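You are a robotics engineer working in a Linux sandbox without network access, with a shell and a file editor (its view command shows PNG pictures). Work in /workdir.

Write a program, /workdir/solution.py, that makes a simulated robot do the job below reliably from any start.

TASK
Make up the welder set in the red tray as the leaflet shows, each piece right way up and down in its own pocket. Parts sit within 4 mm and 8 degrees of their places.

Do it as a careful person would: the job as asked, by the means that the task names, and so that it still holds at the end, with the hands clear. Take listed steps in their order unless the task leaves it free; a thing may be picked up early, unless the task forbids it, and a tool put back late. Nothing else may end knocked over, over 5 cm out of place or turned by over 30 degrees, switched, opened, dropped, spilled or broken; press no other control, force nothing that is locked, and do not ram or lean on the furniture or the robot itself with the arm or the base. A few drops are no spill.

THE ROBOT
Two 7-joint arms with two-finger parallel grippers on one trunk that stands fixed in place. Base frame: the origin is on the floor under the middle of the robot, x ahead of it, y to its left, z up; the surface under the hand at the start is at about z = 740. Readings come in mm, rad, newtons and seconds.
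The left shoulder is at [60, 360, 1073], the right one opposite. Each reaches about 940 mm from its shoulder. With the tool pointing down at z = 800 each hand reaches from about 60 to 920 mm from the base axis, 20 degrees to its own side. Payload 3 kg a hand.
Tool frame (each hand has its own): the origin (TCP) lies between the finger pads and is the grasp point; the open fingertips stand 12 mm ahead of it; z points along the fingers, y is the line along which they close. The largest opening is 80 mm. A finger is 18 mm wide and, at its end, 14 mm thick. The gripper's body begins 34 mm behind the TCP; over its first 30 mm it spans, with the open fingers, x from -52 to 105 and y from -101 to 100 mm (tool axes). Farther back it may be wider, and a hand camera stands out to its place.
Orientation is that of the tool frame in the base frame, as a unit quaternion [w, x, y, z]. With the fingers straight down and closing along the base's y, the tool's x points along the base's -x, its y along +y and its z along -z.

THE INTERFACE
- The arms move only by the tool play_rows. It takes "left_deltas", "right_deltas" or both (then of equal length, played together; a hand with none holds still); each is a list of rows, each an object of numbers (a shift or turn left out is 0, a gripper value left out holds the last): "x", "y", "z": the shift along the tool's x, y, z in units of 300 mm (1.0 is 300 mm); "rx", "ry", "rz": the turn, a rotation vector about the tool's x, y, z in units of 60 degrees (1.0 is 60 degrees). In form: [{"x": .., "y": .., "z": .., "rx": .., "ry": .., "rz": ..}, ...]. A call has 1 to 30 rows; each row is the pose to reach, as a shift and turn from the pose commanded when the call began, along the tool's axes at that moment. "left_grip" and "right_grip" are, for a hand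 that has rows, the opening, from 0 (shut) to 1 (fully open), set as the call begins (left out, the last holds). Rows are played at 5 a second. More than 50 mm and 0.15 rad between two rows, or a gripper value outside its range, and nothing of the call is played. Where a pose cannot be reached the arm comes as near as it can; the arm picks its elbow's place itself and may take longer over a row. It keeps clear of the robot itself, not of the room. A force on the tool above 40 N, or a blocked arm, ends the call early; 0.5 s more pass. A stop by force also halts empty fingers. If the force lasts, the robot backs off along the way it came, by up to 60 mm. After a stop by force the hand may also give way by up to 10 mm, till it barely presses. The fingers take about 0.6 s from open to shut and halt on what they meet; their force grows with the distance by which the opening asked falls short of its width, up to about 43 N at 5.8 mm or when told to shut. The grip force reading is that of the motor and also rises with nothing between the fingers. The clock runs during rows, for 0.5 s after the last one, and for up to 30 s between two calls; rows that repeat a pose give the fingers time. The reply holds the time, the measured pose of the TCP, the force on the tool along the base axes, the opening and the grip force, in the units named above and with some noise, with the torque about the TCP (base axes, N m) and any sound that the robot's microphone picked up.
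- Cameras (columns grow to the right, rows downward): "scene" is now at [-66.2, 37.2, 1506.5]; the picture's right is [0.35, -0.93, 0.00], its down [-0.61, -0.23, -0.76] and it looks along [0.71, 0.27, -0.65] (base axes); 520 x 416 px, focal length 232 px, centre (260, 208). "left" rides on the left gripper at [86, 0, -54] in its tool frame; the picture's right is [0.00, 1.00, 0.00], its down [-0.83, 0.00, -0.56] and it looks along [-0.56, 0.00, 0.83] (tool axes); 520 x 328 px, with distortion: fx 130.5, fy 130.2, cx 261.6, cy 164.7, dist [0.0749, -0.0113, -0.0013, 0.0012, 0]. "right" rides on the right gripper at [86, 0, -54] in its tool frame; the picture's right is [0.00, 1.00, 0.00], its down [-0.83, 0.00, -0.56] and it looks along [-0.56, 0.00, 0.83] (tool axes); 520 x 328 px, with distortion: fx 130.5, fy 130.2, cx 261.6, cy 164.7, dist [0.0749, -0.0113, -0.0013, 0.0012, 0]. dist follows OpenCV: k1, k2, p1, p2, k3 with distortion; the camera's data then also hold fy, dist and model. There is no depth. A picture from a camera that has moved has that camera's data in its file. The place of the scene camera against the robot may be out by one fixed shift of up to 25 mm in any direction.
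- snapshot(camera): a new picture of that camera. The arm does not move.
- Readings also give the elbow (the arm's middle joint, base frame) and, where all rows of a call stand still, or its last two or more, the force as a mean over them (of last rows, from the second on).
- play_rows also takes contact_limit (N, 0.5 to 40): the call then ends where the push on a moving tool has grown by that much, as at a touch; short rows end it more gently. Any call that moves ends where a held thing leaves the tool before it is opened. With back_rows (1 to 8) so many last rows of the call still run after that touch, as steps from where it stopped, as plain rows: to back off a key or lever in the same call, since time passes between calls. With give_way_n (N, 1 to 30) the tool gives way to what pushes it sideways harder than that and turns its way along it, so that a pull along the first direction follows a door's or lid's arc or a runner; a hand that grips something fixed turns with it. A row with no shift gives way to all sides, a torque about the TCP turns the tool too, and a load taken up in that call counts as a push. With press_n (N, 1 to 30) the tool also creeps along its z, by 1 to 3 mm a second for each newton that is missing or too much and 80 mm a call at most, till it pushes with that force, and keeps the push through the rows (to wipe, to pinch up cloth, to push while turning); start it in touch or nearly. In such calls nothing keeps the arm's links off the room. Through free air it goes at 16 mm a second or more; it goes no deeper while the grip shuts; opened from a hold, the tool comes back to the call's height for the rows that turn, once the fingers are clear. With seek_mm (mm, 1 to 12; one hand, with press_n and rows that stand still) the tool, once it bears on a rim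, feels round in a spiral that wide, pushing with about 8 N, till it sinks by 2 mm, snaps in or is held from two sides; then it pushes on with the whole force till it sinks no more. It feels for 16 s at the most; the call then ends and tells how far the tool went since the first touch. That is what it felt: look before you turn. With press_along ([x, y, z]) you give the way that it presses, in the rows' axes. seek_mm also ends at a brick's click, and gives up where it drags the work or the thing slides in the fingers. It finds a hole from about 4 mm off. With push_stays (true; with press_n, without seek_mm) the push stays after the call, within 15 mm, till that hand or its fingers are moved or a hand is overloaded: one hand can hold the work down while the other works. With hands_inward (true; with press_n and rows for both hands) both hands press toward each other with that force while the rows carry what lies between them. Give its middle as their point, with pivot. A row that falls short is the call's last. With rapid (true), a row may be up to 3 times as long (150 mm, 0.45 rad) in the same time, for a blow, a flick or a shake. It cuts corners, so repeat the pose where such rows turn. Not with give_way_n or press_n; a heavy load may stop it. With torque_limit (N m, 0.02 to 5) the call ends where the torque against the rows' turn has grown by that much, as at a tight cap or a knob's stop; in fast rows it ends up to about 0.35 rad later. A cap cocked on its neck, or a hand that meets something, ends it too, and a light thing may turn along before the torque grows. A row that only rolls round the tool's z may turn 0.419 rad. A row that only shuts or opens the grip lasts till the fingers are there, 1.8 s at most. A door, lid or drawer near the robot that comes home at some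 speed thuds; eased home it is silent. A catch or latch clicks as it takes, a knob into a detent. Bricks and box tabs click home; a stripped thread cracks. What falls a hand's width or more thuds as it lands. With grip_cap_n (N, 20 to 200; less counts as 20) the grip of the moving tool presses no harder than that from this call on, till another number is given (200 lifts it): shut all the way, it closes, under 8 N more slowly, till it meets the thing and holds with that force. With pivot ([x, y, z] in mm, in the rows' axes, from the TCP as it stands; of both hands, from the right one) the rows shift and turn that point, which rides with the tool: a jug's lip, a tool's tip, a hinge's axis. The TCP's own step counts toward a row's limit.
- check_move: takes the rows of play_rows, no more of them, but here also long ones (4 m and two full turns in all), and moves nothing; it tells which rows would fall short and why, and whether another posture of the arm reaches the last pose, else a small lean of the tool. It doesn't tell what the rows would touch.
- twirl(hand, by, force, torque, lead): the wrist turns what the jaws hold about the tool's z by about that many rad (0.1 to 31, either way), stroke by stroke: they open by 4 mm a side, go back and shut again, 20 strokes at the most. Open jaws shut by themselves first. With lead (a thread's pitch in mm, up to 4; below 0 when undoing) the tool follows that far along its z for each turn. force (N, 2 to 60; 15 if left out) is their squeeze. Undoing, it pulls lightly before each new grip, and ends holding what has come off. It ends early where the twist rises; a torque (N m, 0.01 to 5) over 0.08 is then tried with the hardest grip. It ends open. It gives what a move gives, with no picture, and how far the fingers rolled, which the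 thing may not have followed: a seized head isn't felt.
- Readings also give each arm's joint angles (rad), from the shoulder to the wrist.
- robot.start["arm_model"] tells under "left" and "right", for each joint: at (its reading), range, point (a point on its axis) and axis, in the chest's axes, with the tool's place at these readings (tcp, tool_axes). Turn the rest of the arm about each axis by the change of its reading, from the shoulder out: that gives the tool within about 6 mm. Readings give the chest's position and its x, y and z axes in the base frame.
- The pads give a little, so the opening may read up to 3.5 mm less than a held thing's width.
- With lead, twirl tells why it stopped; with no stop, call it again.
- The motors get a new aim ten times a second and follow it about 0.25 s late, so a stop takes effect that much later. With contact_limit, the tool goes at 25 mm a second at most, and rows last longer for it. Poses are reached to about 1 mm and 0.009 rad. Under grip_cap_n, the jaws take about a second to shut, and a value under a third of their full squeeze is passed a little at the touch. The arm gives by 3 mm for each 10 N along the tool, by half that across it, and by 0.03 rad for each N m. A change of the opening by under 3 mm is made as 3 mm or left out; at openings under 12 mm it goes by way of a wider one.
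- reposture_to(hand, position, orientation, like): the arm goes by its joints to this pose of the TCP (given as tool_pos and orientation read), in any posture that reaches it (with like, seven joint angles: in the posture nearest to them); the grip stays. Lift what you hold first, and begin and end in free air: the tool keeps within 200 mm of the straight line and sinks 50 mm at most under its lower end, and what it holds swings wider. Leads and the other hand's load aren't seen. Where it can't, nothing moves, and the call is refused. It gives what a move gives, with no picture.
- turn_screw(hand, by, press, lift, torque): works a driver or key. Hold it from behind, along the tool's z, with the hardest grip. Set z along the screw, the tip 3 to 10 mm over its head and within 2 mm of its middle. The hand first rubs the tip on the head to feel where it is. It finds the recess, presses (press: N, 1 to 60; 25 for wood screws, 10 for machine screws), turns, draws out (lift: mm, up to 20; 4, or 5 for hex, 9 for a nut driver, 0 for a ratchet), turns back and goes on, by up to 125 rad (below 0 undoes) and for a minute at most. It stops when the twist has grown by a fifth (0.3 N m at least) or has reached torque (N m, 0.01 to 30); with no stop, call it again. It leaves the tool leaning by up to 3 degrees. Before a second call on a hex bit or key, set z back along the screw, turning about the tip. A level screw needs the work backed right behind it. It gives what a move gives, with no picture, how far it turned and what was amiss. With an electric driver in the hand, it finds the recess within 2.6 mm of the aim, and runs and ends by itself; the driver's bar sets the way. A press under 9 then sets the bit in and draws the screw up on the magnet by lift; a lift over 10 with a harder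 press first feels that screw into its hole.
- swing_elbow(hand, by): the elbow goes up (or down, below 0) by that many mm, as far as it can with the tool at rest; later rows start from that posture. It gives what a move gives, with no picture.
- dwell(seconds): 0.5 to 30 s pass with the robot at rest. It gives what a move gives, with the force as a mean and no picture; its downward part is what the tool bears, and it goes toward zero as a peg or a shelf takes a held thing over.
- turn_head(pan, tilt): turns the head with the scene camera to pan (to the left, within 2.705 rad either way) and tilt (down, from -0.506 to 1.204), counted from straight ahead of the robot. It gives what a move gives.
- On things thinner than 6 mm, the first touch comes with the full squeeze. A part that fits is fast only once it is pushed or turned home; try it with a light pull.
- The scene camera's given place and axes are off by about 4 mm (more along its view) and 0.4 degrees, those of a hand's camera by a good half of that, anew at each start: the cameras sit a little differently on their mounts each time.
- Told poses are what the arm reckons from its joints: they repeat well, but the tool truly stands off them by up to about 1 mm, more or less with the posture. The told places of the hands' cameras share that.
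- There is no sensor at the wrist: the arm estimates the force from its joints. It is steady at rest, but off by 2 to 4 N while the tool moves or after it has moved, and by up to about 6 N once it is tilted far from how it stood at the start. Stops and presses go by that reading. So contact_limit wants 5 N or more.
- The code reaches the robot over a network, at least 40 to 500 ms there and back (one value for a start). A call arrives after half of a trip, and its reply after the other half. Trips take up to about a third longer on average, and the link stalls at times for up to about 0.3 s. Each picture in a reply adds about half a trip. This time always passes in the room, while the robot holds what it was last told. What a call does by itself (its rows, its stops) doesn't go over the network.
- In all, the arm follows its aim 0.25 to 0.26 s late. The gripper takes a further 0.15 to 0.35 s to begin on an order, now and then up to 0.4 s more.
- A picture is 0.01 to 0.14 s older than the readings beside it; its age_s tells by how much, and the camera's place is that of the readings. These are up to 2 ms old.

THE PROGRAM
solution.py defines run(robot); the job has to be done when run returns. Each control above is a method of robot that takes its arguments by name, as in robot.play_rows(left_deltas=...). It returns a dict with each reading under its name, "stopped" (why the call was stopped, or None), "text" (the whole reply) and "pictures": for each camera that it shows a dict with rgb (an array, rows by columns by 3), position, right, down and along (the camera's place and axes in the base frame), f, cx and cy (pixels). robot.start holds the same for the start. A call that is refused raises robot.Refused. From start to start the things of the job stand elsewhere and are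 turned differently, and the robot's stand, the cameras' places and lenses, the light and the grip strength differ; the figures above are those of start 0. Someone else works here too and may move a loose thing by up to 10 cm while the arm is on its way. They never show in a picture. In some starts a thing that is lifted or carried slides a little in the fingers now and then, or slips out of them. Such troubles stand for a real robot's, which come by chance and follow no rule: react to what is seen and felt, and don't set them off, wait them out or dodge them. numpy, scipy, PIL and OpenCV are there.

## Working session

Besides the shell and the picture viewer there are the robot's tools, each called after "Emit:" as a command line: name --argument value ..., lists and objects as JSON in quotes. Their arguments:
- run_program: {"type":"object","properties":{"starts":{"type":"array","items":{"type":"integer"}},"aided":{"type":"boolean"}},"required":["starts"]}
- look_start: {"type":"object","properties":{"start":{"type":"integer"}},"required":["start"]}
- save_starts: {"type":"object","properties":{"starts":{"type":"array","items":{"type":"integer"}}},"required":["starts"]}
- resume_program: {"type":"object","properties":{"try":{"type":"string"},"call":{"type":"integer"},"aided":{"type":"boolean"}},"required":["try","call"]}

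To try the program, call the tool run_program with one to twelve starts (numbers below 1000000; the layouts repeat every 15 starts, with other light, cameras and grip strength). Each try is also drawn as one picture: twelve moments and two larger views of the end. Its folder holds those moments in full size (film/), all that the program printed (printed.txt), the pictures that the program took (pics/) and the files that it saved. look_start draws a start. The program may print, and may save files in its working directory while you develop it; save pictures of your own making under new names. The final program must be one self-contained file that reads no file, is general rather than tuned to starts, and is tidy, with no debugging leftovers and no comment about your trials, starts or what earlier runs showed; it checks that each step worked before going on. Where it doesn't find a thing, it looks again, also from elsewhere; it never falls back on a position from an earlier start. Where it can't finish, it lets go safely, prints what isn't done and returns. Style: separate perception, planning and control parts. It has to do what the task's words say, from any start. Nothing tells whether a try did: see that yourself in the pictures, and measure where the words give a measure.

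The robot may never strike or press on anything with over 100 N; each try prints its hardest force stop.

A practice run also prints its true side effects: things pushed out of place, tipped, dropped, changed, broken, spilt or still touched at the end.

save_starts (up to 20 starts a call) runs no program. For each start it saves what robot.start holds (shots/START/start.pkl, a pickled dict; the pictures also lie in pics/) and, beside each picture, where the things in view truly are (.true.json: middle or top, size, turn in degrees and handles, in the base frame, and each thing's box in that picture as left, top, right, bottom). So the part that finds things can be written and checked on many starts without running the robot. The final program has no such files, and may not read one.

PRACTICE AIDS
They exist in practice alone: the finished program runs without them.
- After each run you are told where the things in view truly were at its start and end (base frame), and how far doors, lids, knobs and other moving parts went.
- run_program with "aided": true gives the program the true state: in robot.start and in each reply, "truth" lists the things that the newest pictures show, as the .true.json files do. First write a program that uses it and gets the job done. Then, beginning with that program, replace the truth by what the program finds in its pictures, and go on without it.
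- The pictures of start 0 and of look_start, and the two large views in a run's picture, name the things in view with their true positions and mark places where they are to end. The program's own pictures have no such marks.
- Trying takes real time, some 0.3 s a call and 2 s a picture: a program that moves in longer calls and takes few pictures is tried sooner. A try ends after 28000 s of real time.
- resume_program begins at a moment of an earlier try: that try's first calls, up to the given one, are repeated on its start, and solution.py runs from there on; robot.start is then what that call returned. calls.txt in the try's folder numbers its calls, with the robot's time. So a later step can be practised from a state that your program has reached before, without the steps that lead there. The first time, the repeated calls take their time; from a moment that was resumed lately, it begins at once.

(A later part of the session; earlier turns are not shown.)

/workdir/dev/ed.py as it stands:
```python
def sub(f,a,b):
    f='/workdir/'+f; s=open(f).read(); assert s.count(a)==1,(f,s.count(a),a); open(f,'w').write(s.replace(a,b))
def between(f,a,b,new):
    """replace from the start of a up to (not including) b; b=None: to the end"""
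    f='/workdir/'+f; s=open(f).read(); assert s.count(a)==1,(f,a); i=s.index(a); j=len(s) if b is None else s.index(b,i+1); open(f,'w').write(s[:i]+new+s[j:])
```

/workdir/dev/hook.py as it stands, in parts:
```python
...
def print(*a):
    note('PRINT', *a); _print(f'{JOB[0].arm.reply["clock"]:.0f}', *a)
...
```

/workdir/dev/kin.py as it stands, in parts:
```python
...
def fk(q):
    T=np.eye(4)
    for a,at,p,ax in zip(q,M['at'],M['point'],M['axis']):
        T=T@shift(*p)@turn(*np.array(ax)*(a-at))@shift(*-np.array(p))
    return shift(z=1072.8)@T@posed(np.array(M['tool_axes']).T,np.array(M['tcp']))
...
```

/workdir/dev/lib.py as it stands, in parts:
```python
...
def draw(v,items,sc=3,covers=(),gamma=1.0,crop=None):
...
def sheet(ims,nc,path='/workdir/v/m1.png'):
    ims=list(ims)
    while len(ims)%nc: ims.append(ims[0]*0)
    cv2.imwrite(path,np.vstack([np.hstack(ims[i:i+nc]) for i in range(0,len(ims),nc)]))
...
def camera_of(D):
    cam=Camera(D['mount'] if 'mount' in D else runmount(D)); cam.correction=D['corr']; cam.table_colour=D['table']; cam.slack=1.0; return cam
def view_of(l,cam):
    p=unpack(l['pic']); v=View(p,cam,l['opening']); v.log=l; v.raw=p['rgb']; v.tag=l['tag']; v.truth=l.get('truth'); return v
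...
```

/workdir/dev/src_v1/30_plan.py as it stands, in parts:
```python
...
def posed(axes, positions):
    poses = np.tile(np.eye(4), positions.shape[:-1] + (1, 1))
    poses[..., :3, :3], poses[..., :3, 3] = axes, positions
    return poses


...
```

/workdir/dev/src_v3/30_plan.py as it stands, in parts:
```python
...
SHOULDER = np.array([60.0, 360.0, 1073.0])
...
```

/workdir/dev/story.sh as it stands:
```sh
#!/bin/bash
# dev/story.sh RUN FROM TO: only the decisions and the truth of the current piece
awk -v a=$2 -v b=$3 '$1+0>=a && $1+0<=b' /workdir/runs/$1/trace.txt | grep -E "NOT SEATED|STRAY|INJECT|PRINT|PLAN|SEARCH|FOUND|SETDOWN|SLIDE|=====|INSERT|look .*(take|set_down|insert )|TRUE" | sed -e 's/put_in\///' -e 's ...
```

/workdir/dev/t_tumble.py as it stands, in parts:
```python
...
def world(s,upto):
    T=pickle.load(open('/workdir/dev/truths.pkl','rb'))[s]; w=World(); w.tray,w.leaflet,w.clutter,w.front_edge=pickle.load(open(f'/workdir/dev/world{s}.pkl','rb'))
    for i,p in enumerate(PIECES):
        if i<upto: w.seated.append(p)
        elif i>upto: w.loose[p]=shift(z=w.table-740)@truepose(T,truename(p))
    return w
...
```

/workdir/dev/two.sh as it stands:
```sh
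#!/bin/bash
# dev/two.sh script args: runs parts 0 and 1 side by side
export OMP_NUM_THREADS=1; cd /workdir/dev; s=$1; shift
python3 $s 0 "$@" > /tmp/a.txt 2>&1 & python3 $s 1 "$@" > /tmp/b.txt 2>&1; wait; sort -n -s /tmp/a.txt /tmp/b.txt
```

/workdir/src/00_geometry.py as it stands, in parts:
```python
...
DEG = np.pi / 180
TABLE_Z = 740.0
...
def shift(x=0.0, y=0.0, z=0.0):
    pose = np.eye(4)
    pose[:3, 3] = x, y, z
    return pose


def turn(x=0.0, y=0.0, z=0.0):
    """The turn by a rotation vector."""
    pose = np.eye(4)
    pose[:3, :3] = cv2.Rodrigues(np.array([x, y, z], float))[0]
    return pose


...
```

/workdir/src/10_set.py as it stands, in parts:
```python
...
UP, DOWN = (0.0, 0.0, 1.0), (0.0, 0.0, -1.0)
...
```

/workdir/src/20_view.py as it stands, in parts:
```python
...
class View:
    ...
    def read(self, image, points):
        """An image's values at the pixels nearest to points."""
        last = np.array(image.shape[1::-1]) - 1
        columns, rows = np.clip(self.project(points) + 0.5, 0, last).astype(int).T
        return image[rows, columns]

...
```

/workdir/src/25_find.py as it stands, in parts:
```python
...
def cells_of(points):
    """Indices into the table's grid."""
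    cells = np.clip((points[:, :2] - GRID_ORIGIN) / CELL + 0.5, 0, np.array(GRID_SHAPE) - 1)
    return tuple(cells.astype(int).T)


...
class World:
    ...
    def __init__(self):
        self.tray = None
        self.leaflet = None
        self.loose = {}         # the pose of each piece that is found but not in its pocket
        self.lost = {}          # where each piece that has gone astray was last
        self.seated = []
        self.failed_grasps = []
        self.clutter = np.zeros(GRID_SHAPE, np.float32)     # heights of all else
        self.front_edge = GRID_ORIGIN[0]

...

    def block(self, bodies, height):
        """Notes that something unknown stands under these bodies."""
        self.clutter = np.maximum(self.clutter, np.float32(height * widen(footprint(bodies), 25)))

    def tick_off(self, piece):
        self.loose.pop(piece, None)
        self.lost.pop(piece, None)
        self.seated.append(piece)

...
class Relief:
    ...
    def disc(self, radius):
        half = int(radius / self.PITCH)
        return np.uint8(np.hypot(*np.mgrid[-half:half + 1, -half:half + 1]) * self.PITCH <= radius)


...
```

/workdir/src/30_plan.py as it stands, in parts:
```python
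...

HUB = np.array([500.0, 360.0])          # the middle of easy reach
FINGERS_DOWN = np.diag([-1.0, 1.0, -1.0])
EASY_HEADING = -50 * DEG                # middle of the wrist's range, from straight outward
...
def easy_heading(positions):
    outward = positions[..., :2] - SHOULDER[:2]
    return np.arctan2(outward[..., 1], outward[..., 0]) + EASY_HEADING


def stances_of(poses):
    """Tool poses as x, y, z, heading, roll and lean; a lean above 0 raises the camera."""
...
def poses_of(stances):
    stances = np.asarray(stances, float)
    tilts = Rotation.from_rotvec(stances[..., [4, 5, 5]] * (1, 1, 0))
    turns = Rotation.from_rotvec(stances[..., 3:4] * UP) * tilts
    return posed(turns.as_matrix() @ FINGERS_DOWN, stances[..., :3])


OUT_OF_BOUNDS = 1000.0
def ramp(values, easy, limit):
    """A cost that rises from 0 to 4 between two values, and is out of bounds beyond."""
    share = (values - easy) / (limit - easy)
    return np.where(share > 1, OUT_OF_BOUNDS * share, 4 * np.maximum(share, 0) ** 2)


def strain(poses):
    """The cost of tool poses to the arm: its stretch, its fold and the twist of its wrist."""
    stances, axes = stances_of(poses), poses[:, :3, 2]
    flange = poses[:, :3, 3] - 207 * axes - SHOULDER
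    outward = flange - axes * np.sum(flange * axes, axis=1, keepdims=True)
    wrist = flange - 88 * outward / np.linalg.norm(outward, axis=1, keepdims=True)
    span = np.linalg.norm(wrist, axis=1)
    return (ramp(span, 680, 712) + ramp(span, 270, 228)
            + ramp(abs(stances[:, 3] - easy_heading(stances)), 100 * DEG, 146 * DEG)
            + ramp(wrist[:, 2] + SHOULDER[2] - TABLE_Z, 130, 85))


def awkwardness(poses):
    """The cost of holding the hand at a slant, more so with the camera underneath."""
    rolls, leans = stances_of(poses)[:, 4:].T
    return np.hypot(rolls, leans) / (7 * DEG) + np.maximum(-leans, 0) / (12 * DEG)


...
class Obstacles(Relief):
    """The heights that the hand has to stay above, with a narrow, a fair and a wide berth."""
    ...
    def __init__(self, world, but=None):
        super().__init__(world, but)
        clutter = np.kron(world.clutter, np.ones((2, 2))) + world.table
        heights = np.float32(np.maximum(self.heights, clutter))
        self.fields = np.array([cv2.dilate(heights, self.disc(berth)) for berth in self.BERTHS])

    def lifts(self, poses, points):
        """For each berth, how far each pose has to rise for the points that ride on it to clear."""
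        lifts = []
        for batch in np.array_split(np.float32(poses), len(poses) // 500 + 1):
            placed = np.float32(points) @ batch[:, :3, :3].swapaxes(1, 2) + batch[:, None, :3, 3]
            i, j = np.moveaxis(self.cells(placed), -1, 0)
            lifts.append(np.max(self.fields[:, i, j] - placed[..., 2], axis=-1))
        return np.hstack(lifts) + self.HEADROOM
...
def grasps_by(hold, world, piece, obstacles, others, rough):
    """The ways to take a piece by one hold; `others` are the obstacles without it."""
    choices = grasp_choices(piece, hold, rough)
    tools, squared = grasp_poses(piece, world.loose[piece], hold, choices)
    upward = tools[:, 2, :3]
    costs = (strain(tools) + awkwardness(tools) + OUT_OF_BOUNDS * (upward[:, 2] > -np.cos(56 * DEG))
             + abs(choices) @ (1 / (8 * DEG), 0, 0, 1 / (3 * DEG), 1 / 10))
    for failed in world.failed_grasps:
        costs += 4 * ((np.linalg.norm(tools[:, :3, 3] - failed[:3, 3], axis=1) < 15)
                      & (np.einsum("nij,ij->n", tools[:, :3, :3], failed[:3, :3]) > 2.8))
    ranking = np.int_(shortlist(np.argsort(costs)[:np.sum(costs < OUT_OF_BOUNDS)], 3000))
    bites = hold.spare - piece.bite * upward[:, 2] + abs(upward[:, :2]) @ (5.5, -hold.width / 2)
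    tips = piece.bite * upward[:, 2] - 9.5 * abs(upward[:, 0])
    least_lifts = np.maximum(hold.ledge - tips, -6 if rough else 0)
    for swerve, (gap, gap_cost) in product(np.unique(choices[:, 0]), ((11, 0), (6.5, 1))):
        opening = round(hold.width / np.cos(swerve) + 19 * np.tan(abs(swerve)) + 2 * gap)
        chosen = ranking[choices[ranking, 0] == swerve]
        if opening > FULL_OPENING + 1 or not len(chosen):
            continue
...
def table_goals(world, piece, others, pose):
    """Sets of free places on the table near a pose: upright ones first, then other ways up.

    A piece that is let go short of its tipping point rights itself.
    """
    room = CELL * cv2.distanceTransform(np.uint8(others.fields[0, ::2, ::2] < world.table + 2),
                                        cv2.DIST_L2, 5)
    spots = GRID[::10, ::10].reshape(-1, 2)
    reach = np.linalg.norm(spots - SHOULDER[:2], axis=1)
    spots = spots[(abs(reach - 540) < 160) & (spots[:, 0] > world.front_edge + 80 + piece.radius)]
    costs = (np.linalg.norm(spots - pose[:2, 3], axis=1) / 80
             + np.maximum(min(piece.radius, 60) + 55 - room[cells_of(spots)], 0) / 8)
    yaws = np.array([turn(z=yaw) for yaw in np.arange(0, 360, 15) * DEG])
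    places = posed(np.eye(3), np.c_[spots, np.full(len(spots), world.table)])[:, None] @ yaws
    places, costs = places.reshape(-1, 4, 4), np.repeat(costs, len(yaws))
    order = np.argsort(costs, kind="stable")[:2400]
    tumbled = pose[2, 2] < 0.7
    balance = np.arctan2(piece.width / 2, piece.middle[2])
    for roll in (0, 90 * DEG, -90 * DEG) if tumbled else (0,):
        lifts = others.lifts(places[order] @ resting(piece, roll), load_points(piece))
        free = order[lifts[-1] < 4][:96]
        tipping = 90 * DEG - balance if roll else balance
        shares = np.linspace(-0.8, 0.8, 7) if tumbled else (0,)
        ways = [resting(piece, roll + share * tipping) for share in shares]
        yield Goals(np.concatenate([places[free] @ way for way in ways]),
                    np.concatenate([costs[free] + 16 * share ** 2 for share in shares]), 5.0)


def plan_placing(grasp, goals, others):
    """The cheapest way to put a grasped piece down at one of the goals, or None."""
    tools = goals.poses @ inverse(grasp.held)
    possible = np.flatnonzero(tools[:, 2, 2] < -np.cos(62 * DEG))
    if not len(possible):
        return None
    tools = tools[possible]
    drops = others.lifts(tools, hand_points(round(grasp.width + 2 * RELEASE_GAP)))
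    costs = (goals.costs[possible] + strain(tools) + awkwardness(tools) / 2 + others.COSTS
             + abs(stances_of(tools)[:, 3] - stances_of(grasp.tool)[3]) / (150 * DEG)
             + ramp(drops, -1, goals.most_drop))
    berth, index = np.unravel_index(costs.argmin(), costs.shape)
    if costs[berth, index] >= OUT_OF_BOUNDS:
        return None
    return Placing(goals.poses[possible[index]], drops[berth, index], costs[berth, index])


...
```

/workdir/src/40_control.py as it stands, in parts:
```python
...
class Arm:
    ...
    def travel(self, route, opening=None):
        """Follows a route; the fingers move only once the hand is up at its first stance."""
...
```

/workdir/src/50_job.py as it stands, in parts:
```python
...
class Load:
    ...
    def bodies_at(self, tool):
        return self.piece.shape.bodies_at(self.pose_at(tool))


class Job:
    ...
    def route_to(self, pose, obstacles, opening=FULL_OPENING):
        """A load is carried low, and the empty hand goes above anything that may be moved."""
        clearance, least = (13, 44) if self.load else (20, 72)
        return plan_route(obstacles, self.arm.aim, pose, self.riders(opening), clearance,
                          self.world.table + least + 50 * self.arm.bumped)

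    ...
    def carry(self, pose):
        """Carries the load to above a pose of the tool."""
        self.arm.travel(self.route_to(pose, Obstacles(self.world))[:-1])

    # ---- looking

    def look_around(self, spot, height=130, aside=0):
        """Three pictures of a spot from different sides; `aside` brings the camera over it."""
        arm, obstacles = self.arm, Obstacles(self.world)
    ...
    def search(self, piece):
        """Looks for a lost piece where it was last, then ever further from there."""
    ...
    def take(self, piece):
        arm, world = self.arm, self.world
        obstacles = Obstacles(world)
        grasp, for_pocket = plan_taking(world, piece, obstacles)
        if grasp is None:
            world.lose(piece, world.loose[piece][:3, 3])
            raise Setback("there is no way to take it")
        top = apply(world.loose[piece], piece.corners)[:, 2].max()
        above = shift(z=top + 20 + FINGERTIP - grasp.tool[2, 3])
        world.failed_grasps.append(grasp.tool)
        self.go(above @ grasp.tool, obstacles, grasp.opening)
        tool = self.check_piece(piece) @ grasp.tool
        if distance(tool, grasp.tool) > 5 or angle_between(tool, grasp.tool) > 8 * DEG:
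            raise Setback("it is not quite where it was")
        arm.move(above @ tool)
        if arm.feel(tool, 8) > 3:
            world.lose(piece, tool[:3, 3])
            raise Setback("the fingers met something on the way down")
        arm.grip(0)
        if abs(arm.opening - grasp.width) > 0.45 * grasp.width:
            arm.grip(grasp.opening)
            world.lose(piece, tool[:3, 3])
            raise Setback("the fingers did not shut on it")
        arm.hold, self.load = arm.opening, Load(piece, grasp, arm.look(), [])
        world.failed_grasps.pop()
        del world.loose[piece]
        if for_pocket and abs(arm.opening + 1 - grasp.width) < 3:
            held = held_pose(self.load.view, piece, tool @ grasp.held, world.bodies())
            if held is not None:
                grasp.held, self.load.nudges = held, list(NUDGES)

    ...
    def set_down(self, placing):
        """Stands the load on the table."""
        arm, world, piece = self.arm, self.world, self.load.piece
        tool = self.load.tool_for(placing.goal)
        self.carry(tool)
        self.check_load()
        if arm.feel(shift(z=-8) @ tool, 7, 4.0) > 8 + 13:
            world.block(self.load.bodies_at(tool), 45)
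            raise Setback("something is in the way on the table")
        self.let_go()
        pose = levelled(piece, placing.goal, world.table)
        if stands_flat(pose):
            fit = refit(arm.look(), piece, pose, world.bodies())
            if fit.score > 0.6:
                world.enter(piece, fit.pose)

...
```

```bash
cd /workdir; cat dev/e10.py dev/kin.py; python3 - <<'E'
import pickle
s=pickle.load(open('shots/0/start.pkl','rb'))
for j in s['arm_model']['left']['joints'] if 'joints' in s['arm_model']['left'] else s['arm_model']['left']: print(j)
E
```

```text
def run(robot):
    import pickle
    np.set_printoptions(precision=2, suppress=True, linewidth=200)
    a = Arm.__new__(Arm); a.robot, a.reply = robot, robot.start
    a.aim, a.doubt, a.hold, a.bumped = a.pose, a.READING_NOISE, None, False
    def show(t): print(t, stances_of(a.pose) / (1, 1, 1, DEG, DEG, DEG), np.array(a.reply['left_joint angles']), a.reply['left_elbow'], a.reply['left_opening'], a.reply['clock'])
    show('start')
    M = MODEL
    def fk(q):
        T = np.eye(4)
        for x, at, p, ax in zip(q, M['at'], M['point'], M['axis']):
            T = T @ shift(*p) @ turn(*np.array(ax) * (x - at)) @ shift(*-np.array(p))
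        return shift(z=1072.8) @ T @ posed(np.array(M['tool_axes']).T, np.array(M['tcp']))
    q0 = np.array(a.reply['left_joint angles']); st = stances_of(a.pose)
    q1 = np.array([-np.arctan2(st[1] - 360, st[0] - 60), -0.4, 0, 2.55, 0, 1.0, -0.8])
    qm = q1.copy(); qm[4] = q0[4]
    for A, B in ((q0, qm), (qm, q1)):
        for k in range(3):
            Q = np.linspace(A, B, 61)[1 + 20 * k:21 + 20 * k]
            try: print(a.play(np.array([fk(q) for q in Q])), Q[-1]); show('')
            except Setback as e: print(e)
    raise SystemExit(1)
MODEL = {'at': [-0.23003, -0.61244, 0.03176, 2.86164, 0.02531, 0.89221, -0.22009], 'range': [[-2.86234, 2.86234], [-1.72788, 1.72788], [-2.86234, 2.86234], [0.10472, 3.03687], [-2.86234, 2.86234], [-0.57596, 3.12414], [-3.64774, 2.07694]], 'point': [[60.0, 360.0, 0.0], [60.0, 360.0, 0.0], [-116.9, 318.6, 258.6], [-50.6, 331.4, 306.0], [292.2, 405.6, 129.2], [292.2, 405.6, 129.2], [378.1, 424.7, 22.2]], 'axis': [[0.0, 0.0, -1.0], [-0.228, 0.9737, 0.0], [0.5597, 0.131, -0.8183], [-0.2026, 0.9791, 0.0182], [-0.7599, -0.1689, 0.6277], [-0.2182, 0.9759, -0.0015], [-0.0004, 0.0015, 1.0]], 'slides': [False, False, False, False, False, False, False], 'tcp': [378.2, 424.5, -77.8], 'tool_axes': [[-1.0, 0.0001, -0.0004], [0.0001, 1.0, -0.0015], [0.0004, -0.0015, -1.0]]}
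from lib import *
from scipy.optimize import least_squares
M=pickle.load(open(sorted(glob.glob('/workdir/shots/*/start.pkl'))[0],'rb'))['arm_model']['left']
def fk(q):
    T=np.eye(4)
    for a,at,p,ax in zip(q,M['at'],M['point'],M['axis']):
        T=T@shift(*p)@turn(*np.array(ax)*(a-at))@shift(*-np.array(p))
    return shift(z=1072.8)@T@posed(np.array(M['tool_axes']).T,np.array(M['tcp']))
def ik(goal,like):
    f=lambda q:np.r_[twist_of(inverse(goal)@fk(q))*(1,1,1,300,300,300),(q-like)*.1]
    return least_squares(f,like).x
if __name__=='__main__':
    q0=np.array([0.18,0.28,-0.61,2.44,-2.86,-0.14,0.1]); s0=stances_of(fk(q0)); print(s0/(1,1,1,DEG,DEG,DEG))
    for z,dh in product((1040,950),(0,108,220)):
        st=s0.copy(); st[2]=z; st[4:]=0; st[3]+=dh*DEG; out=np.arctan2(st[1]-360,st[0]-60)
        q1=ik(poses_of(st),np.array([-out,-.3,0,2.4,0,1,st[3]-out]))
        P=np.array([fk(q0+(q1-q0)*t)[:3,3] for t in np.linspace(0,1,21)])
        print(z,dh,q1,'side',np.linalg.norm(P[:,:2]-P[0,:2],axis=1).max().round(),'low',P[:,2].min().round())
    for name,q in (('start',M['at']),):
        print(np.array(q))
at
range
point
axis
slides
tcp
tool_axes
```

```bash
cd /workdir/dev; python3 - <<'E'
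from ed import *
between('src/30_plan.py','def strain(poses):','def awkwardness','''def wrist_bend(wrist, axes):
    """The angle from the forearm down to the tool, with the elbow up; far below 0 it flips over."""
    span, reach = np.linalg.norm(wrist, axis=1), np.linalg.norm(wrist[:, :2], axis=1)
    cosine = (span ** 2 + FOREARM ** 2 - UPPER_ARM ** 2) / (2 * span * FOREARM)
    forearm = np.arctan2(wrist[:, 2], reach) - np.arccos(cosine.clip(-1, 1)) - ELBOW_CRANK
    return forearm - np.arctan2(axes[:, 2], np.sum(axes[:, :2] * wrist[:, :2], axis=1) / reach)


def strain(poses):
    """The cost of tool poses to the arm: its stretch, and the twist, bend and height of its wrist."""
    stances, axes = stances_of(poses), poses[:, :3, 2]
    flange = poses[:, :3, 3] - 207 * axes - SHOULDER
    outward = flange - axes * np.sum(flange * axes, axis=1, keepdims=True)
    wrist = flange - 88 * outward / np.linalg.norm(outward, axis=1, keepdims=True)
    span = np.linalg.norm(wrist, axis=1)
    return (ramp(span, 680, 712) + ramp(span, 270, 228)
            + ramp(abs(stances[:, 3] - easy_heading(stances)), 100 * DEG, 146 * DEG)
            + ramp(wrist_bend(wrist, axes), 5 * DEG, -12 * DEG)
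            + ramp(wrist[:, 2] + SHOULDER[2] - TABLE_Z, 130, 85))


''')
sub('src/30_plan.py','HUB = np.array([500.0, 360.0])          # the middle of easy reach\n','UPPER_ARM, FOREARM, ELBOW_CRANK = 326.6, 392.8, 12.1 * DEG\nHUB = np.array([500.0, 360.0])          # the middle of easy reach\n')
E
cat > t_bend.py <<'E'
from kin import *
rng=np.random.default_rng(0)
for k in range(14):
    q=np.array([rng.uniform(-1,1),rng.uniform(-.3,1),0,rng.uniform(1,2.8),0,rng.uniform(-.4,1),0.]); P=fk(q)[None]
    axes=P[:,:3,2]; flange=P[:,:3,3]-207*axes-SHOULDER
    outward = flange - axes * np.sum(flange * axes, axis=1, keepdims=True)
    wrist = flange - 88 * outward / np.linalg.norm(outward, axis=1, keepdims=True)
    print(q, P[0,:3,3], axes, round(q[5]/DEG), (wrist_bend(wrist,axes)/DEG).round())
for r in (200,250,300,350,400,500,600):
    print(r,[ (l, float(strain(poses_of(np.array([[60+r,360,760,-50*DEG,0,0]]))@turn(y=0))[0].round(1))) for l in (0,)], [float(strain((shift(60+r,360,760)@turn(y=-l*DEG)@turn(z=-50*DEG)@posed(FINGERS_DOWN,np.zeros(3)))[None])[0].round(1)) for l in (-45,-30,-15,0,15,30,45)])
E
python3 t_bend.py
```

```text
[ 0.27  0.05  0.    1.07  0.   -0.38  0.  ] [ 527.29  228.7  1836.09] [[ 0.65 -0.18  0.73]] -22 [-22.]
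[0.63 0.89 0.   2.09 0.   0.62 0.  ] [406.84 108.93 618.48] [[-0.36  0.26 -0.9 ]] 36 [36.]
[ 0.09  0.92  0.    2.47  0.   -0.4   0.  ] [465.85 324.49 616.24] [[ 0.15 -0.01 -0.99]] -23 [-23.]
[ 0.71 -0.26  0.    2.31  0.   -0.15  0.  ] [ 514.75  -34.7  1308.65] [[ 0.71 -0.62 -0.33]] -9 [-9.]
[0.73 0.4  0.   1.54 0.   0.19 0.  ] [ 665.39 -177.82 1231.69] [[ 0.63 -0.56 -0.53]] 11 [11.]
[-0.94 -0.14  0.    2.21  0.    0.51  0.  ] [ 412.45  845.98 1158.93] [[ 0.32  0.43 -0.84]] 29 [29.]
[0.23 0.2  0.   2.79 0.   0.97 0.  ] [244.05 316.72 793.53] [[-0.72  0.17 -0.68]] 56 [56.]
[0.37 0.55 0.   2.24 0.   0.14 0.  ] [596.46 151.25 785.3 ] [[ 0.2  -0.08 -0.98]] 8 [8.]
[-0.73  0.64  0.    1.95  0.    0.03  0.  ] [587.37 831.76 860.21] [[ 0.37  0.33 -0.87]] 2 [2.]
[-0.03  0.86  0.    2.68  0.    0.1   0.  ] [259.4  365.63 607.47] [[-0.48 -0.01 -0.88]] 6 [6.]
[0.14 0.12 0.   2.07 0.   0.07 0.  ] [ 748.72  260.79 1157.88] [[ 0.76 -0.11 -0.64]] 4 [4.]
[-0.22  0.86  0.    1.41  0.    0.47  0.  ] [844.02 532.66 878.6 ] [[ 0.38  0.08 -0.92]] 27 [27.]
[-0.83  0.78  0.    2.42  0.   -0.06  0.  ] [350.33 678.69 644.25] [[ 0.    0.01 -1.  ]] -4 [-4.]
[ 0.75 -0.22  0.    1.61  0.   -0.19  0.  ] [ 447.87   -3.48 1711.12] [[ 0.68 -0.64  0.37]] -11 [-11.]
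200 [(0, 4192.7)] [0.0, 1.5, 1875.6, 4192.7, 6476.5, 7820.8, 6724.9]
250 [(0, 1822.8)] [0.0, 0.0, 2.5, 1822.8, 5073.8, 6668.2, 5310.5]
300 [(0, 3.8)] [0.0, 0.0, 0.0, 3.8, 3664.8, 5392.5, 3178.0]
350 [(0, 0.2)] [0.0, 0.0, 0.0, 0.2, 1805.9, 3489.3, 5048.0]
400 [(0, 0.0)] [0.0, 0.0, 0.0, 0.0, 1414.7, 2996.2, 4503.3]
500 [(0, 0.0)] [0.0, 0.0, 0.0, 0.0, 2.1, 2173.3, 3578.1]
600 [(0, 0.0)] [0.6, 0.0, 0.0, 0.0, 0.0, 1440.3, 2772.6]
```

```bash
cd /workdir/dev; cat > t_bend.py <<'E'
from kin import *
def bend(P):
    axes=P[:,:3,2]; flange=P[:,:3,3]-207*axes-SHOULDER
    outward = flange - axes * np.sum(flange * axes, axis=1, keepdims=True)
    wrist = flange - 88 * outward / np.linalg.norm(outward, axis=1, keepdims=True)
    side=np.cross(wrist*(1,1,0),UP); side/=np.linalg.norm(side,axis=1)[:,None]
    return wrist_bend(wrist,axes)/DEG, np.arcsin((axes*side).sum(1))/DEG
for f in sorted(glob.glob('/workdir/runs/0*/trace.txt')):
    S=[];T=[]
    for l in open(f):
        m=re.search(r'play_rows \d+ \{.*?\} \[([^\]]*)\] \[([^\]]*)\]',l)
        if m: S.append([float(x) for x in (m[1]+' '+m[2]).split()]); T.append(float(l.split()[0]))
    if not S: continue
    S=np.array(S)*(1,1,1,DEG,DEG,DEG); b,s=bend(poses_of(S)); i=b.argmin()
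    if b[i]<5: print(f.split('/')[3],'min',b[i].round(),'side',s[i].round(),'t',T[i],S[i]/(1,1,1,DEG,DEG,DEG),'n<0',(b<0).sum(),'short' if 'fell short' in open(f).read() else '')
E
python3 t_bend.py
```

```text
012_start0 min -17.0 side -15.0 t 274.3 [ 519.1  447.7  781.3 -134.2    0.2   25.1] n<0 22 
012_start3 min 3.0 side 0.0 t 403.4 [401.9 484.9 762.9  28.2  -0.3  -0.1] n<0 0 
012_start4 min 4.0 side -0.0 t 260.8 [403.1 217.1 764.1  -2.7   0.1   0.2] n<0 0 
013_start1 min -51.0 side -33.0 t 979.4 [ 540.2  327.8  790.6 -147.9   -0.    55.1] n<0 16 
013_start10 min -11.0 side -28.0 t 247.4 [ 596.9  295.6  779.8 -138.     0.3   35.1] n<0 7 
013_start11 min -26.0 side -13.0 t 405.8 [ 385.5  762.4  755.8 -105.2   -0.1   30.2] n<0 5 
013_start12 min -9.0 side -16.0 t 503.1 [ 509.   806.6  755.6 -105.1    0.1   30.1] n<0 5 
013_start14 min -41.0 side -38.0 t 361.6 [ 513.   670.1  783.3 -104.8    0.3   56.2] n<0 17 
013_start2 min -0.0 side 0.0 t 378.2 [329.2 510.4 776.2 -77.2   0.1  -0.1] n<0 2 
013_start5 min -20.0 side -12.0 t 269.3 [ 522.1  430.4  779.6 -143.4    0.2   24.9] n<0 8 
013_start6 min -5.0 side -16.0 t 406.8 [539.6 837.4 764.  -92.3   7.1  30.2] n<0 6 
013_start7 min -60.0 side -28.0 t 229.7 [ 481.   425.5  792.1 -139.7   -0.2   55.3] n<0 7 
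013_start8 min -12.0 side -15.0 t 324.9 [ 558.7  496.7  781.3 -131.6    0.1   25.3] n<0 9 
013_start9 min -8.0 side -12.0 t 349.0 [ 449.5  807.5  756.3 -105.1    0.    24.9] n<0 6 
014_start16 min -28.0 side -22.0 t 275.4 [ 538.8  328.   782.2 -148.1    0.3   35.3] n<0 11 
014_start19 min 3.0 side 0.0 t 241.6 [ 401.5  217.1  763.4 -130.8    0.3    0. ] n<0 0 
014_start27 min -13.0 side -14.0 t 382.4 [431.2 142.9 756.   13.8  -0.2 -19.6] n<0 9 
014_start29 min -4.0 side -16.0 t 416.9 [ 536.1  824.7  768.8 -105.1    0.1   30.1] n<0 3 
015_start15 min -13.0 side 9.0 t 674.9 [523.2 449.2 779.5 -12.1  -0.2 -19.7] n<0 14 short
015_start18 min -10.0 side -56.0 t 389.6 [389.4 631.8 762.1 -75.4  -0.   56.2] n<0 4 
015_start20 min -15.0 side -13.0 t 252.3 [ 529.4  421.   811.6 -143.7    0.1   25.3] n<0 6 
015_start28 min -35.0 side -30.0 t 1631.0 [ 585.5  269.1  784.3 -149.7    2.5   47.2] n<0 13 short
016_start31 min -29.0 side -6.0 t 602.6 [ 524.7  555.6  840.9 -149.    -0.3   35.1] n<0 4 
016_start33 min -30.0 side 3.0 t 411.8 [578.1 115.7 782.5 -30.    0.1 -36. ] n<0 10 
016_start35 min -55.0 side -40.0 t 783.5 [329.7 669.  765.7 -89.9  -0.   55.9] n<0 21 
016_start36 min -20.0 side 2.0 t 1009.4 [664.2 538.2 825.4   2.3   6.9 -35.8] n<0 1 
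016_start39 min -9.0 side -12.0 t 774.5 [ 449.   806.3  756.6 -105.    -0.    25.2] n<0 5 
018_start32 min -0.0 side -0.0 t 631.0 [329.  511.  778.2 -76.5   0.2   0.1] n<0 2 
018_start34 min 4.0 side -0.0 t 341.5 [403.7 216.2 764.6 -59.2   0.1   0.1] n<0 0 
018_start37 min 2.0 side -0.0 t 360.9 [ 346.4  151.9  764.4 -115.     0.3   -0. ] n<0 0 
018_start38 min -3.0 side -12.0 t 402.2 [ 560.7  498.5  789.9 -132.    -0.4   19.8] n<0 4 
018_start47 min 0.0 side -0.0 t 623.4 [325.6 526.2 776.5 102.8  -0.   -0.2] n<0 0 
019_start21 min -1.0 side -15.0 t 478.6 [539.3 837.4 764.9 -92.    6.7  28. ] n<0 3 
019_start29 min -0.0 side -10.0 t 151.5 [ 488.9  406.   818.6 -135.5    0.1   15.2] n<0 3 
019_start38 min -2.0 side 0.0 t 165.7 [ 371.1  293.8  765.2 -108.6    0.    -0.2] n<0 2 
019_start47 min -0.0 side -14.0 t 408.1 [390.2 956.  756.9 -89.9   0.1  27.7] n<0 3 
023_start15 min -67.0 side -2.0 t 482.4 [ 418.5  482.8  793.3 -146.5    0.1   49.9] n<0 8 short
023_start18 min -2.0 side -44.0 t 500.7 [ 618.9  300.   858.6 -129.2   -0.3   48. ] n<0 1 short
023_start20 min -63.0 side -37.0 t 312.4 [ 418.8  209.8  767.6 -165.2    0.1   57.9] n<0 15 
023_start28 min -67.0 side -29.0 t 166.6 [ 392.5  150.7  767.9 -180.3    0.1   57.2] n<0 27 
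```

```bash
cd /workdir/dev; python3 - <<'E'
from ed import *
sub('src/30_plan.py','ramp(wrist_bend(wrist, axes), 5 * DEG, -12 * DEG)','ramp(wrist_bend(wrist, axes), 0, -28 * DEG)')
sub('src/30_plan.py','"""The cost of tool poses to the arm: its stretch, and the twist, bend and height of its wrist."""','"""The cost of tool poses to the arm: its stretch, and its wrist\'s twist, bend and height."""')
E
time ./two.sh t_tumble.py
```

```text
0 10 20 mm socket 90 w32 23+6 [  5 -29]->[17 48] t13 4s | direct
1 0 20 mm socket 90 w32 19+11 [  0 -14]->[-11  49] t26 4s | direct
2 7 20 mm socket 180 w32 10+11 [ 0 35]->[  0 -33] t112 5s | w32 2+9 [  0 -10]->[ 0 54] t26 3s | direct
3 9 20 mm socket 180 w32 4+16 [ 0 25]->[  0 -32] t123 5s | w32 6+5 [  0 -25]->[ 0 52] t13 3s | direct
4 14 40 mm socket 90 w52 9+7 [ -7 -20]->[-5 55] t15 4s | direct
5 4 40 mm socket 90 w52 6+5 [ 0 45]->[  0 -30] t15 5s | direct
6 8 40 mm socket 180 w52 6+6 [ 0 45]->[  0 -36] t99 5s | w52 6+5 [ 0 40]->[  0 -35] t15 5s | direct
7 1 40 mm socket 180 w52 8+6 [ 0 50]->[  0 -31] t99 5s | w52 0+10 [0 0]->[ 0 61] t29 4s | direct
8 0 20 mm spigot 97 w20 5+15 [  0 -12]->[ 0 58] t27 1s | direct
9 2 20 mm spigot 97 w20 10+11 [  0 -22]->[ 0 57] t18 1s | direct
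10 2 20 mm spigot 180 w26 5+8 [ 0 30]->[  0 -30] t120 6s | w20 6+10 [  0 -15]->[ 0 57] t18 2s | direct
11 11 20 mm spigot 180 w26 7+10 [ 0 30]->[  0 -30] t120 3s | w20 8+7 [  0 -25]->[ 0 56] t9 2s | direct
12 4 40 mm spigot 97 w38 3+2 [1 0]->[8 0] t90 2s | w40 4+11 [  0 -10]->[ 0 55] t25 4s | direct
13 3 40 mm spigot 97 w38 9+2 [ 8 -2]->[15 -3] t90 1s | w40 4+10 [ 0 -5]->[ 0 60] t25 3s | direct
14 2 40 mm spigot 180 w46 6+5 [ 0 45]->[  0 -33] t102 6s | w40 9+4 [ 0 55]->[  0 -23] t12 4s | direct
15 11 40 mm spigot 180 w46 7+5 [ 0 50]->[  0 -28] t102 6s | w40 2+10 [  0 -10]->[ 0 55] t25 4s | direct
16 1 tape measure 90 w52 3+11 [ 0 -5]->[ 0 49] t36 4s | direct
17 9 tape measure 90 w52 3+10 [ 0 20]->[  0 -34] t36 4s | direct
18 9 tape measure 180 w52 10+7 [ 0 50]->[  0 -34] t96 4s | w52 0+9 [0 0]->[ 0 54] t36 3s | direct
19 9 tape measure 180 w52 7+5 [ 0 50]->[  0 -34] t96 4s | w52 0+9 [0 0]->[ 0 54] t36 3s | direct
20 14 welder stand 90 w22 16+13 [-22  10]->[31  6] t37 8s | direct
21 13 welder stand 90 w22 16+14 [22  5]->[-30   3] t37 8s | direct
22 5 welder stand 180 w40 15+13 [-22   8]->[33  5] t125 6s | w22 18+12 [-29  16]->[24  9] t37 8s | direct
23 2 welder stand 180 w40 17+14 [-22  15]->[33  9] t125 6s | w22 15+13 [-22  -3]->[30 -2] t37 8s | direct
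24 5 pipe welder 180 w58 15+10 [14 28]->[-59  10] t108 2s | w42 11+10 [-6 43]->[56 24] t30 3s | direct
25 1 pipe welder 180 w58 16+10 [15 10]->[-58   4] t108 1s | w42 24+6 [ 21 -28]->[-54  -8] t15 2s | direct
real	1m31.097s
user	2m55.020s
sys	0m1.510s
```

```bash
cd /workdir/dev; time ./two.sh t_plan.py 0 1 2 3 4 5 6 7 8 9 10 11 12 13 14
```

```text
0 25 mm spigot r 803 dir  4.0+ 1.9 [-155    0   20] sw 0 o47 tip 18 -> [-89   0  20] drop -3.1 up 64 det 60 0s
0 wax marker   r 846 dir 11.2+ 3.5 [  4   0 -15] sw 0 o38 tip 9 -> [  1   0 -15] drop 2.5 up 71 det 0 3s
0 pipe welder  r 750 dir  2.4+ 0.7 [89  0  0] sw 0 o80 tip 30 -> [1 0 0] drop 1.0 up 69 det 130 0s
1 40 mm spigot r 856 dir 10.5+ 4.2 [-159    0   30] sw -0 o62 tip 15 -> [-28   0  30] drop 3.7 up 64 det 0 1s
2 wax marker   r 837 REL  5.9+ 5.7 [-100    0   27] sw -7 o41 tip 6 -> [-90   0  27] drop 0.0 up 54 det 0 4s
4 20 mm socket r 792 dir  1.9+ 1.0 [-150    0   10] sw 0 o54 tip 15 -> [-130    0   10] drop 1.0 up 44 det 60 0s
5 25 mm spigot r 824 dir  4.8+ 2.0 [-154    0   20] sw 0 o47 tip 14 -> [-99   0  20] drop 1.0 up 64 det 60 0s
6 welder stand r 850 REL 16.3+ 5.8 [-94   7  30] sw -30 o79 tip 12 -> [-92   7  30] drop -1.7 up 44 det 0 2s
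6 welder stand r 679 dir  0.0+ 4.7 [-90   0   0] sw 0 o62 tip 16 -> [-109    0    0] drop 9.0 up 55 det 60 1s
7 40 mm socket r 858 REL 25.4+ 5.3 [ 61 -22 -15] sw 0 o74 tip 23 -> [ 27 -22 -15] drop -2.4 up 44 det 0 0s
8 wax marker   r 884 REL 15.0+ 7.9 [-12   0 -25] sw -15 o44 tip 5 -> [-15   0 -25] drop 0.0 up 46 det 0 2s
9 40 mm spigot r 538 dir  0.0+ 0.1 [-139    0    0] sw -0 o62 tip 14 -> [-152    0    0] drop -1.5 up 44 det 60 0s
9 wax marker   r 843 REL  5.3+ 6.2 [-141    0   25] sw 0 o38 tip 5 -> [-90   0  25] drop 0.0 up 54 det 0 4s
10 40 mm socket r 864 dir  6.7+ 3.7 [-187    0   35] sw -0 o74 tip 14 -> [-123    0   35] drop 3.5 up 44 det 0 1s
10 welder stand r 816 REL  4.9+ 3.2 [13  0 -5] sw 0 o62 tip 12 -> [15  0 -5] drop -8.9 up 44 det 0 3s
11 wax marker   r 849 REL  9.7+ 7.6 [-108    0   33] sw -22 o47 tip 6 -> [-60   0  33] drop 0.0 up 54 det 0 5s
12 20 mm socket r 800 dir  2.6+ 1.0 [-154    0   10] sw -0 o54 tip 15 -> [-138    0   10] drop 1.0 up 52 det 60 1s
12 wax marker   r 838 REL 14.0+ 5.5 [-102    0   27] sw -45 o64 tip 6 -> [-90   0  27] drop 0.0 up 54 det 0 3s
12 welder stand r 794 dir  4.8+ 5.6 [-3  0 -5] sw 0 o62 tip 16 -> [-3  0 -5] drop 9.8 up 72 det 0 1s
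14 welder stand r 876 REL 12.6+ 6.8 [  8   0 -27] sw 7 o65 tip 17 -> [ 15   0 -27] drop -11.0 up 44 det 0 3s
14 pipe welder  r 745 dir  3.3+ 0.7 [-93   0   0] sw 0 o80 tip 30 -> [0 0 0] drop 1.0 up 64 det 71 0s
real	1m7.505s
user	1m56.545s
sys	0m1.274s
```

```bash
cd /workdir/dev; python3 - <<'E'
from ed import *
sub('src/25_find.py','        self.failed_grasps = []\n','        self.mishaps = []       # poses of the tool at which a step has gone wrong\n')
between('src/25_find.py','    def block(self','    def tick_off','')
sub('src/30_plan.py','''        self.fields = np.array([cv2.dilate(heights, self.disc(berth)) for berth in self.BERTHS])
''','''        self.fields = np.array([cv2.dilate(heights, self.disc(berth)) for berth in self.BERTHS])
        self.mishaps = world.mishaps

    def stigma(self, tools):
        """The cost of tool poses for being like those at which a step has gone wrong."""
        return sum(4 * np.exp(-np.linalg.norm(tools[:, :2, 3] - mishap[:2, 3], axis=1) / 60)
                   * (np.einsum("nij,ij->n", tools[:, :3, :3], mishap[:3, :3]) > 2.8)
                   for mishap in self.mishaps)
''')
between('src/30_plan.py','    costs = (strain(tools) + awkwardness(tools) + OUT_OF','    ranking = np.int_','''    costs = (strain(tools) + awkwardness(tools) + obstacles.stigma(tools)
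             + OUT_OF_BOUNDS * (upward[:, 2] > -np.cos(56 * DEG))
             + abs(choices) @ (1 / (8 * DEG), 0, 0, 1 / (3 * DEG), 1 / 10))
''')
sub('src/30_plan.py','''room[cells_of(spots)], 0) / 8)
''','''room[cells_of(spots)], 0) / 8)
    for mishap in world.mishaps:
        costs += 4 * (np.linalg.norm(spots - mishap[:2, 3], axis=1) < piece.radius + 45)
''')
sub('src/30_plan.py','''             + ramp(drops, -1, goals.most_drop))''','''             + ramp(drops, -1, goals.most_drop) + others.stigma(tools))''')
sub('src/50_job.py','''        self.arm.travel(self.route_to(pose, Obstacles(self.world))[:-1])
''','''        try:
            self.arm.travel(self.route_to(pose, Obstacles(self.world))[:-1])
        except Shortfall:
            self.world.mishaps.append(pose)
            raise
''')
sub('src/50_job.py','world.failed_grasps.append(grasp.tool)','world.mishaps.append(grasp.tool)')
sub('src/50_job.py','world.failed_grasps.pop()','world.mishaps.pop()')
sub('src/50_job.py','world.block(self.load.bodies_at(tool), 45)','world.mishaps.append(tool)')
E
grep -n "failed_grasps\|block(" ../src/*.py *.py; ./story.sh 023_start18 480 1100 170 | head -90
```

```text
 481.6 look 54 take/check_piece ([770, 7, 755], 81, 0
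 488.5 look 55 take ([770, 6, 755], 81, 0
 500.7 INJECT 20 mm spigot die tilted short by 240 height 100
 502.5 PRINT 20 mm spigot die: INJECTED drop.
 502.5 SEARCH 20 mm spigot die [630.1 314.8 840.7]
 521.8 NOT SEATED 20 mm spigot die 3
 521.8 STRAY 20 mm spigot die 3 views 0.59/129 [664.4 309.1 761.5] tilt 99 TRUE ([665, 310, 760], 100)
 545.3 STRAY 20 mm spigot die 6 views 0.57/269 [664.6 309.2 761.1] tilt 98 TRUE ([665, 310, 760], 100)
 545.3 PLAN 20 mm spigot die 5.5 False [ 672.4 310.2 764.1 -172.6 0. -12.5] open 42
 555.8 look 62 take/check_piece ([665, 310, 760], 86, 100
 562.9 look 63 take ([665, 310, 760], 87, 100
 562.9 SETDOWN [598.2 143.4 745.7] tilt 27 drop 2.1
 575.9 look 64 set_down/check_load ([600, 151, 803], -155, 30
 587.2 SEARCH 20 mm spigot die [598.8 143.5 746. ]
 611.7 NOT SEATED 20 mm spigot die 3
 611.7 STRAY 20 mm spigot die 3 views 0.66/136 [597.6 135. 754.9] tilt 0 TRUE ([598, 136, 755], 0)
 611.7 PLAN 20 mm spigot die 0 True [597.6 135. 765.9 -79.8 0. 0. ] open 42
 628.6 look 68 take/check_piece ([598, 136, 755], -143, 0
 635.5 look 69 take ([598, 136, 755], -143, 0
 635.5 INSERT drop -1.3 cost 0
 654.8 ===== 25 mm spigot die
 654.8 PLAN 25 mm spigot die 0 True [685.3 115.6 765.9 -55.6 0. 0. ] open 47
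 663.5 look 73 take/check_piece ([687, 117, 756], -83, 0
 670.1 look 74 take ([686, 117, 756], -83, 0
 670.1 INSERT drop -1.2 cost 0
 677.6 SLIDE [-0. -0. 3. 0. 0. 0.]
 677.6 PRINT 25 mm spigot die: it has slid in the fingers.
 677.6 INSERT drop -4.2 cost 0
 690.4 ===== 32 mm spigot die
 690.4 PLAN 32 mm spigot die 0 True [ 346.1 115.9 765.9 -149.4 -0. -0. ] open 54
 700 look 79 take/check_piece ([347, 116, 757], 76, 0
 707.4 look 80 take ([347, 116, 757], 76, 0
 707.4 INSERT drop -1.2 cost 0.1
 724.5 ===== 40 mm spigot die
 724.5 PLAN 40 mm spigot die 0 True [ 540.1 -17.5 765.9 -150.5 -0. -0. ] open 62
 732.9 look 84 take/check_piece ([541, -17, 759], 48, 0
 740 look 85 take ([541, -17, 759], 48, 0
 740 INSERT drop -0.9 cost 0.1
 757.4 ===== tape measure
 757.4 PLAN tape measure 0 True [402.7 484.2 762.9 -5.1 0. 0. ] open 74
 770.5 look 89 take/check_piece ([403, 485, 751], 62, 0
 777 look 90 take ([403, 484, 751], 62, 0
 777 INSERT drop 1.5 cost 0.4
 793.6 ===== wax marker
 793.6 PLAN wax marker 1.1 True [655.6 857.9 758.4 13.4 0. 0. ] open 38
 801.9 look 94 take/check_piece ([657, 859, 748], -76, 0
 807.8 look 95 take ([657, 858, 748], -76, 0
 807.8 INSERT drop 3.3 cost 2.5
 858.5 ===== welder stand
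 858.5 PLAN welder stand 0 True [569.7 755.3 768.4 72.7 0. 0. ] open 62
 874.8 look 102 take/check_piece ([570, 756, 759], -18, 0
 881.9 look 103 take ([569, 756, 759], -18, 0
 890.1 INJECT welder stand short by 61 height 72
 891.7 PRINT welder stand: INJECTED drop.
 891.7 SEARCH welder stand [564.8 318.3 812.3]
 910 NOT SEATED welder stand 3
 910 STRAY welder stand 3 views 0.42/38 [313.9 353.9 808.8] tilt 23 TRUE ([571, 345, 809], 6)
 936.6 STRAY welder stand 6 views 0.44/190 [196.3 363.7 768.9] tilt 55 TRUE ([571, 345, 809], 6)
 936.6 PLAN welder stand 18.9 False [214.9 365.1 779.6 64.9 29.5 27.8] open 64
 969.5 look 110 take/check_piece ([571, 345, 809], -85, 6
 969.5 PRINT welder stand: something has been moved.
 969.5 SEARCH welder stand [212. 363.7 758.1]
 989.3 NOT SEATED welder stand 3
 989.3 STRAY welder stand 3 views 0.46/155 [198.7 359.1 768.8] tilt 50 TRUE ([571, 345, 809], 6)
 1011.1 STRAY welder stand 6 views 0.49/259 [177.8 357.4 756.5] tilt 12 TRUE ([571, 345, 809], 6)
 1011.1 PLAN welder stand 23.5 False [179.1 314.5 766.7 -74.1 4.2 54.3] open 62
 1035.9 PRINT welder stand: the arm fell short.
 1035.9 PLAN welder stand 28.3 False [177.8 400.2 763.4 74.3 1.7 52.2] open 62
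 1043.4 PRINT welder stand: the arm fell short.
 1043.4 PLAN welder stand 27.5 False [179.1 314.5 766.7 -74.1 4.2 54.3] open 62
 1050.7 PRINT welder stand: the arm fell short.
 1050.7 PLAN welder stand 32.3 False [177.8 400.2 763.4 74.3 1.7 52.2] open 62
 1058.3 PRINT welder stand: the arm fell short.
 1058.3 PLAN welder stand 31.5 False [179.1 314.5 766.7 -74.1 4.2 54.3] open 62
 1065.9 PRINT welder stand: the arm fell short.
 1065.9 PLAN welder stand 36.3 False [177.8 400.2 763.4 74.3 1.7 52.2] open 62
 1073.6 PRINT welder stand: the arm fell short.
 1073.6 PLAN welder stand 35.5 False [179.1 314.5 766.7 -74.1 4.2 54.3] open 62
 1081 PRINT welder stand: the arm fell short.
 1081 PLAN welder stand 40.3 False [177.8 400.2 763.4 74.3 1.7 52.2] open 62
 1088.7 PRINT welder stand: the arm fell short.
 1088.7 PLAN welder stand 39.5 False [179.1 314.5 766.7 -74.1 4.2 54.3] open 62
 1096.2 PRINT welder stand: the arm fell short.
 1096.2 PLAN welder stand 44.3 False [177.8 400.2 763.4 74.3 1.7 52.2] open 62
```

```bash
cd /workdir/dev; ./story.sh 023_start20 1030 1400 170 | head -40; cat > t_o.py <<'E'
from lib import *
ims=[]
for run,t0,t1 in (('023_start18',892,912),('023_start20',1050,1080)):
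    D=pickle.load(open(f'/workdir/runs/{run}/log.pkl','rb')); cam=camera_of(D)
    L=[(i,l) for i,l in enumerate(D['log']) if t0<l['clock']<t1]; print([(i,l['clock'],l['tag']) for i,l in L])
    for i,l in L[:3]:
        v=view_of(l,cam); t=[t for t in l['truth'] if t['name']=='welder stand'][0]; print(t)
        ims.append(draw(v,[],3,gamma=.7,crop=(t['centre'],170,130)))
sheet(ims,3)
E
python3 t_o.py
```

```text
 1036.9 look 142 take/check_piece ([576, 778, 759], -28, 0
 1042.1 look 143 take ([577, 777, 759], -28, 0
 1054.3 INJECT welder stand tilted short by 147 height 121
 1055.5 PRINT welder stand: INJECTED drop.
 1055.5 SEARCH welder stand [569.9 397.4 860.9]
 1075.7 NOT SEATED welder stand 3
 1075.7 STRAY welder stand 3 views 0.41/34 [334.8 384.9 815.9] tilt 22 TRUE ([578, 410, 804], 8)
 1101.2 STRAY welder stand 6 views 0.43/176 [194.1 371.7 767. ] tilt 32 TRUE ([578, 410, 804], 8)
 1101.2 PRINT welder stand: there is no way to take it.
 1101.2 SEARCH welder stand [184. 371.8 750.9]
 1130.9 NOT SEATED welder stand 3
 1130.9 STRAY welder stand 3 views 0.33/169 [206.7 321.7 782.8] tilt 55 TRUE ([578, 410, 804], 8)
 1152.5 STRAY welder stand 6 views 0.26/265 [210.5 312.4 788.3] tilt 56 TRUE ([578, 410, 804], 8)
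 1179.4 NOT SEATED welder stand 3
 1179.4 STRAY welder stand 3 views 0.36/113 [211.4 343.9 793.4] tilt 95 TRUE ([578, 410, 804], 8)
 1200.2 STRAY welder stand 6 views 0.30/193 [211.3 310.1 791.8] tilt 58 TRUE ([578, 410, 804], 8)
 1219.4 NOT SEATED welder stand 3
 1219.4 STRAY welder stand 3 views 0.29/96 [217.4 42.8 789.5] tilt 50 TRUE ([578, 410, 804], 8)
 1244 STRAY welder stand 6 views 0.16/347 [201.7 186.5 787.7] tilt 27 TRUE ([578, 410, 804], 8)
 1272.9 STRAY welder stand 3 views 0.00/0 [380. 660. 759.] tilt 0 TRUE ([578, 410, 804], 8)
 1294.5 NOT SEATED welder stand 3
 1294.5 STRAY welder stand 3 views 0.33/22 [362.1 416.4 824.3] tilt 22 TRUE ([578, 410, 804], 8)
 1319.3 STRAY welder stand 6 views 0.30/165 [206.4 330.8 791.2] tilt 61 TRUE ([578, 410, 804], 8)
 1352.5 NOT SEATED welder stand 3
 1352.5 STRAY welder stand 3 views 0.32/57 [ 240.2 -164.4 804.2] tilt 92 TRUE ([578, 410, 804], 8)
 1374.9 STRAY welder stand 6 views 0.14/258 [ 220. -237.8 831.7] tilt 58 TRUE ([578, 410, 804], 8)
[(104, 895.7, 'put_in/search/look_for_strays/look_around'), (105, 903.0, 'put_in/search/look_for_strays/look_around'), (106, 910.0, 'put_in/search/look_for_strays/look_around')]
{'name': 'welder stand', 'centre': [571.0, 345.0, 809.0], 'size': [40.0, 96.0, 38.0], 'yaw': -85.0, 'tilt': 6, 'foot_top_z': [786.0, 832.0]}
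{'name': 'welder stand', 'centre': [571.0, 345.0, 809.0], 'size': [40.0, 96.0, 38.0], 'yaw': -85.0, 'tilt': 6, 'foot_top_z': [786.0, 832.0]}
{'name': 'welder stand', 'centre': [571.0, 345.0, 809.0], 'size': [40.0, 96.0, 38.0], 'yaw': -85.0, 'tilt': 6, 'foot_top_z': [786.0, 832.0]}
[(144, 1060.7, 'put_in/search/look_for_strays/look_around'), (145, 1068.2, 'put_in/search/look_for_strays/look_around'), (146, 1075.7, 'put_in/search/look_for_strays/look_around')]
{'name': 'welder stand', 'centre': [578.0, 410.0, 804.0], 'size': [40.0, 96.0, 38.0], 'yaw': -106.0, 'tilt': 8, 'foot_top_z': [780.0, 828.0]}
{'name': 'welder stand', 'centre': [578.0, 410.0, 804.0], 'size': [40.0, 96.0, 38.0], 'yaw': -106.0, 'tilt': 8, 'foot_top_z': [780.0, 828.0]}
{'name': 'welder stand', 'centre': [578.0, 410.0, 804.0], 'size': [40.0, 96.0, 38.0], 'yaw': -106.0, 'tilt': 8, 'foot_top_z': [780.0, 828.0]}
```

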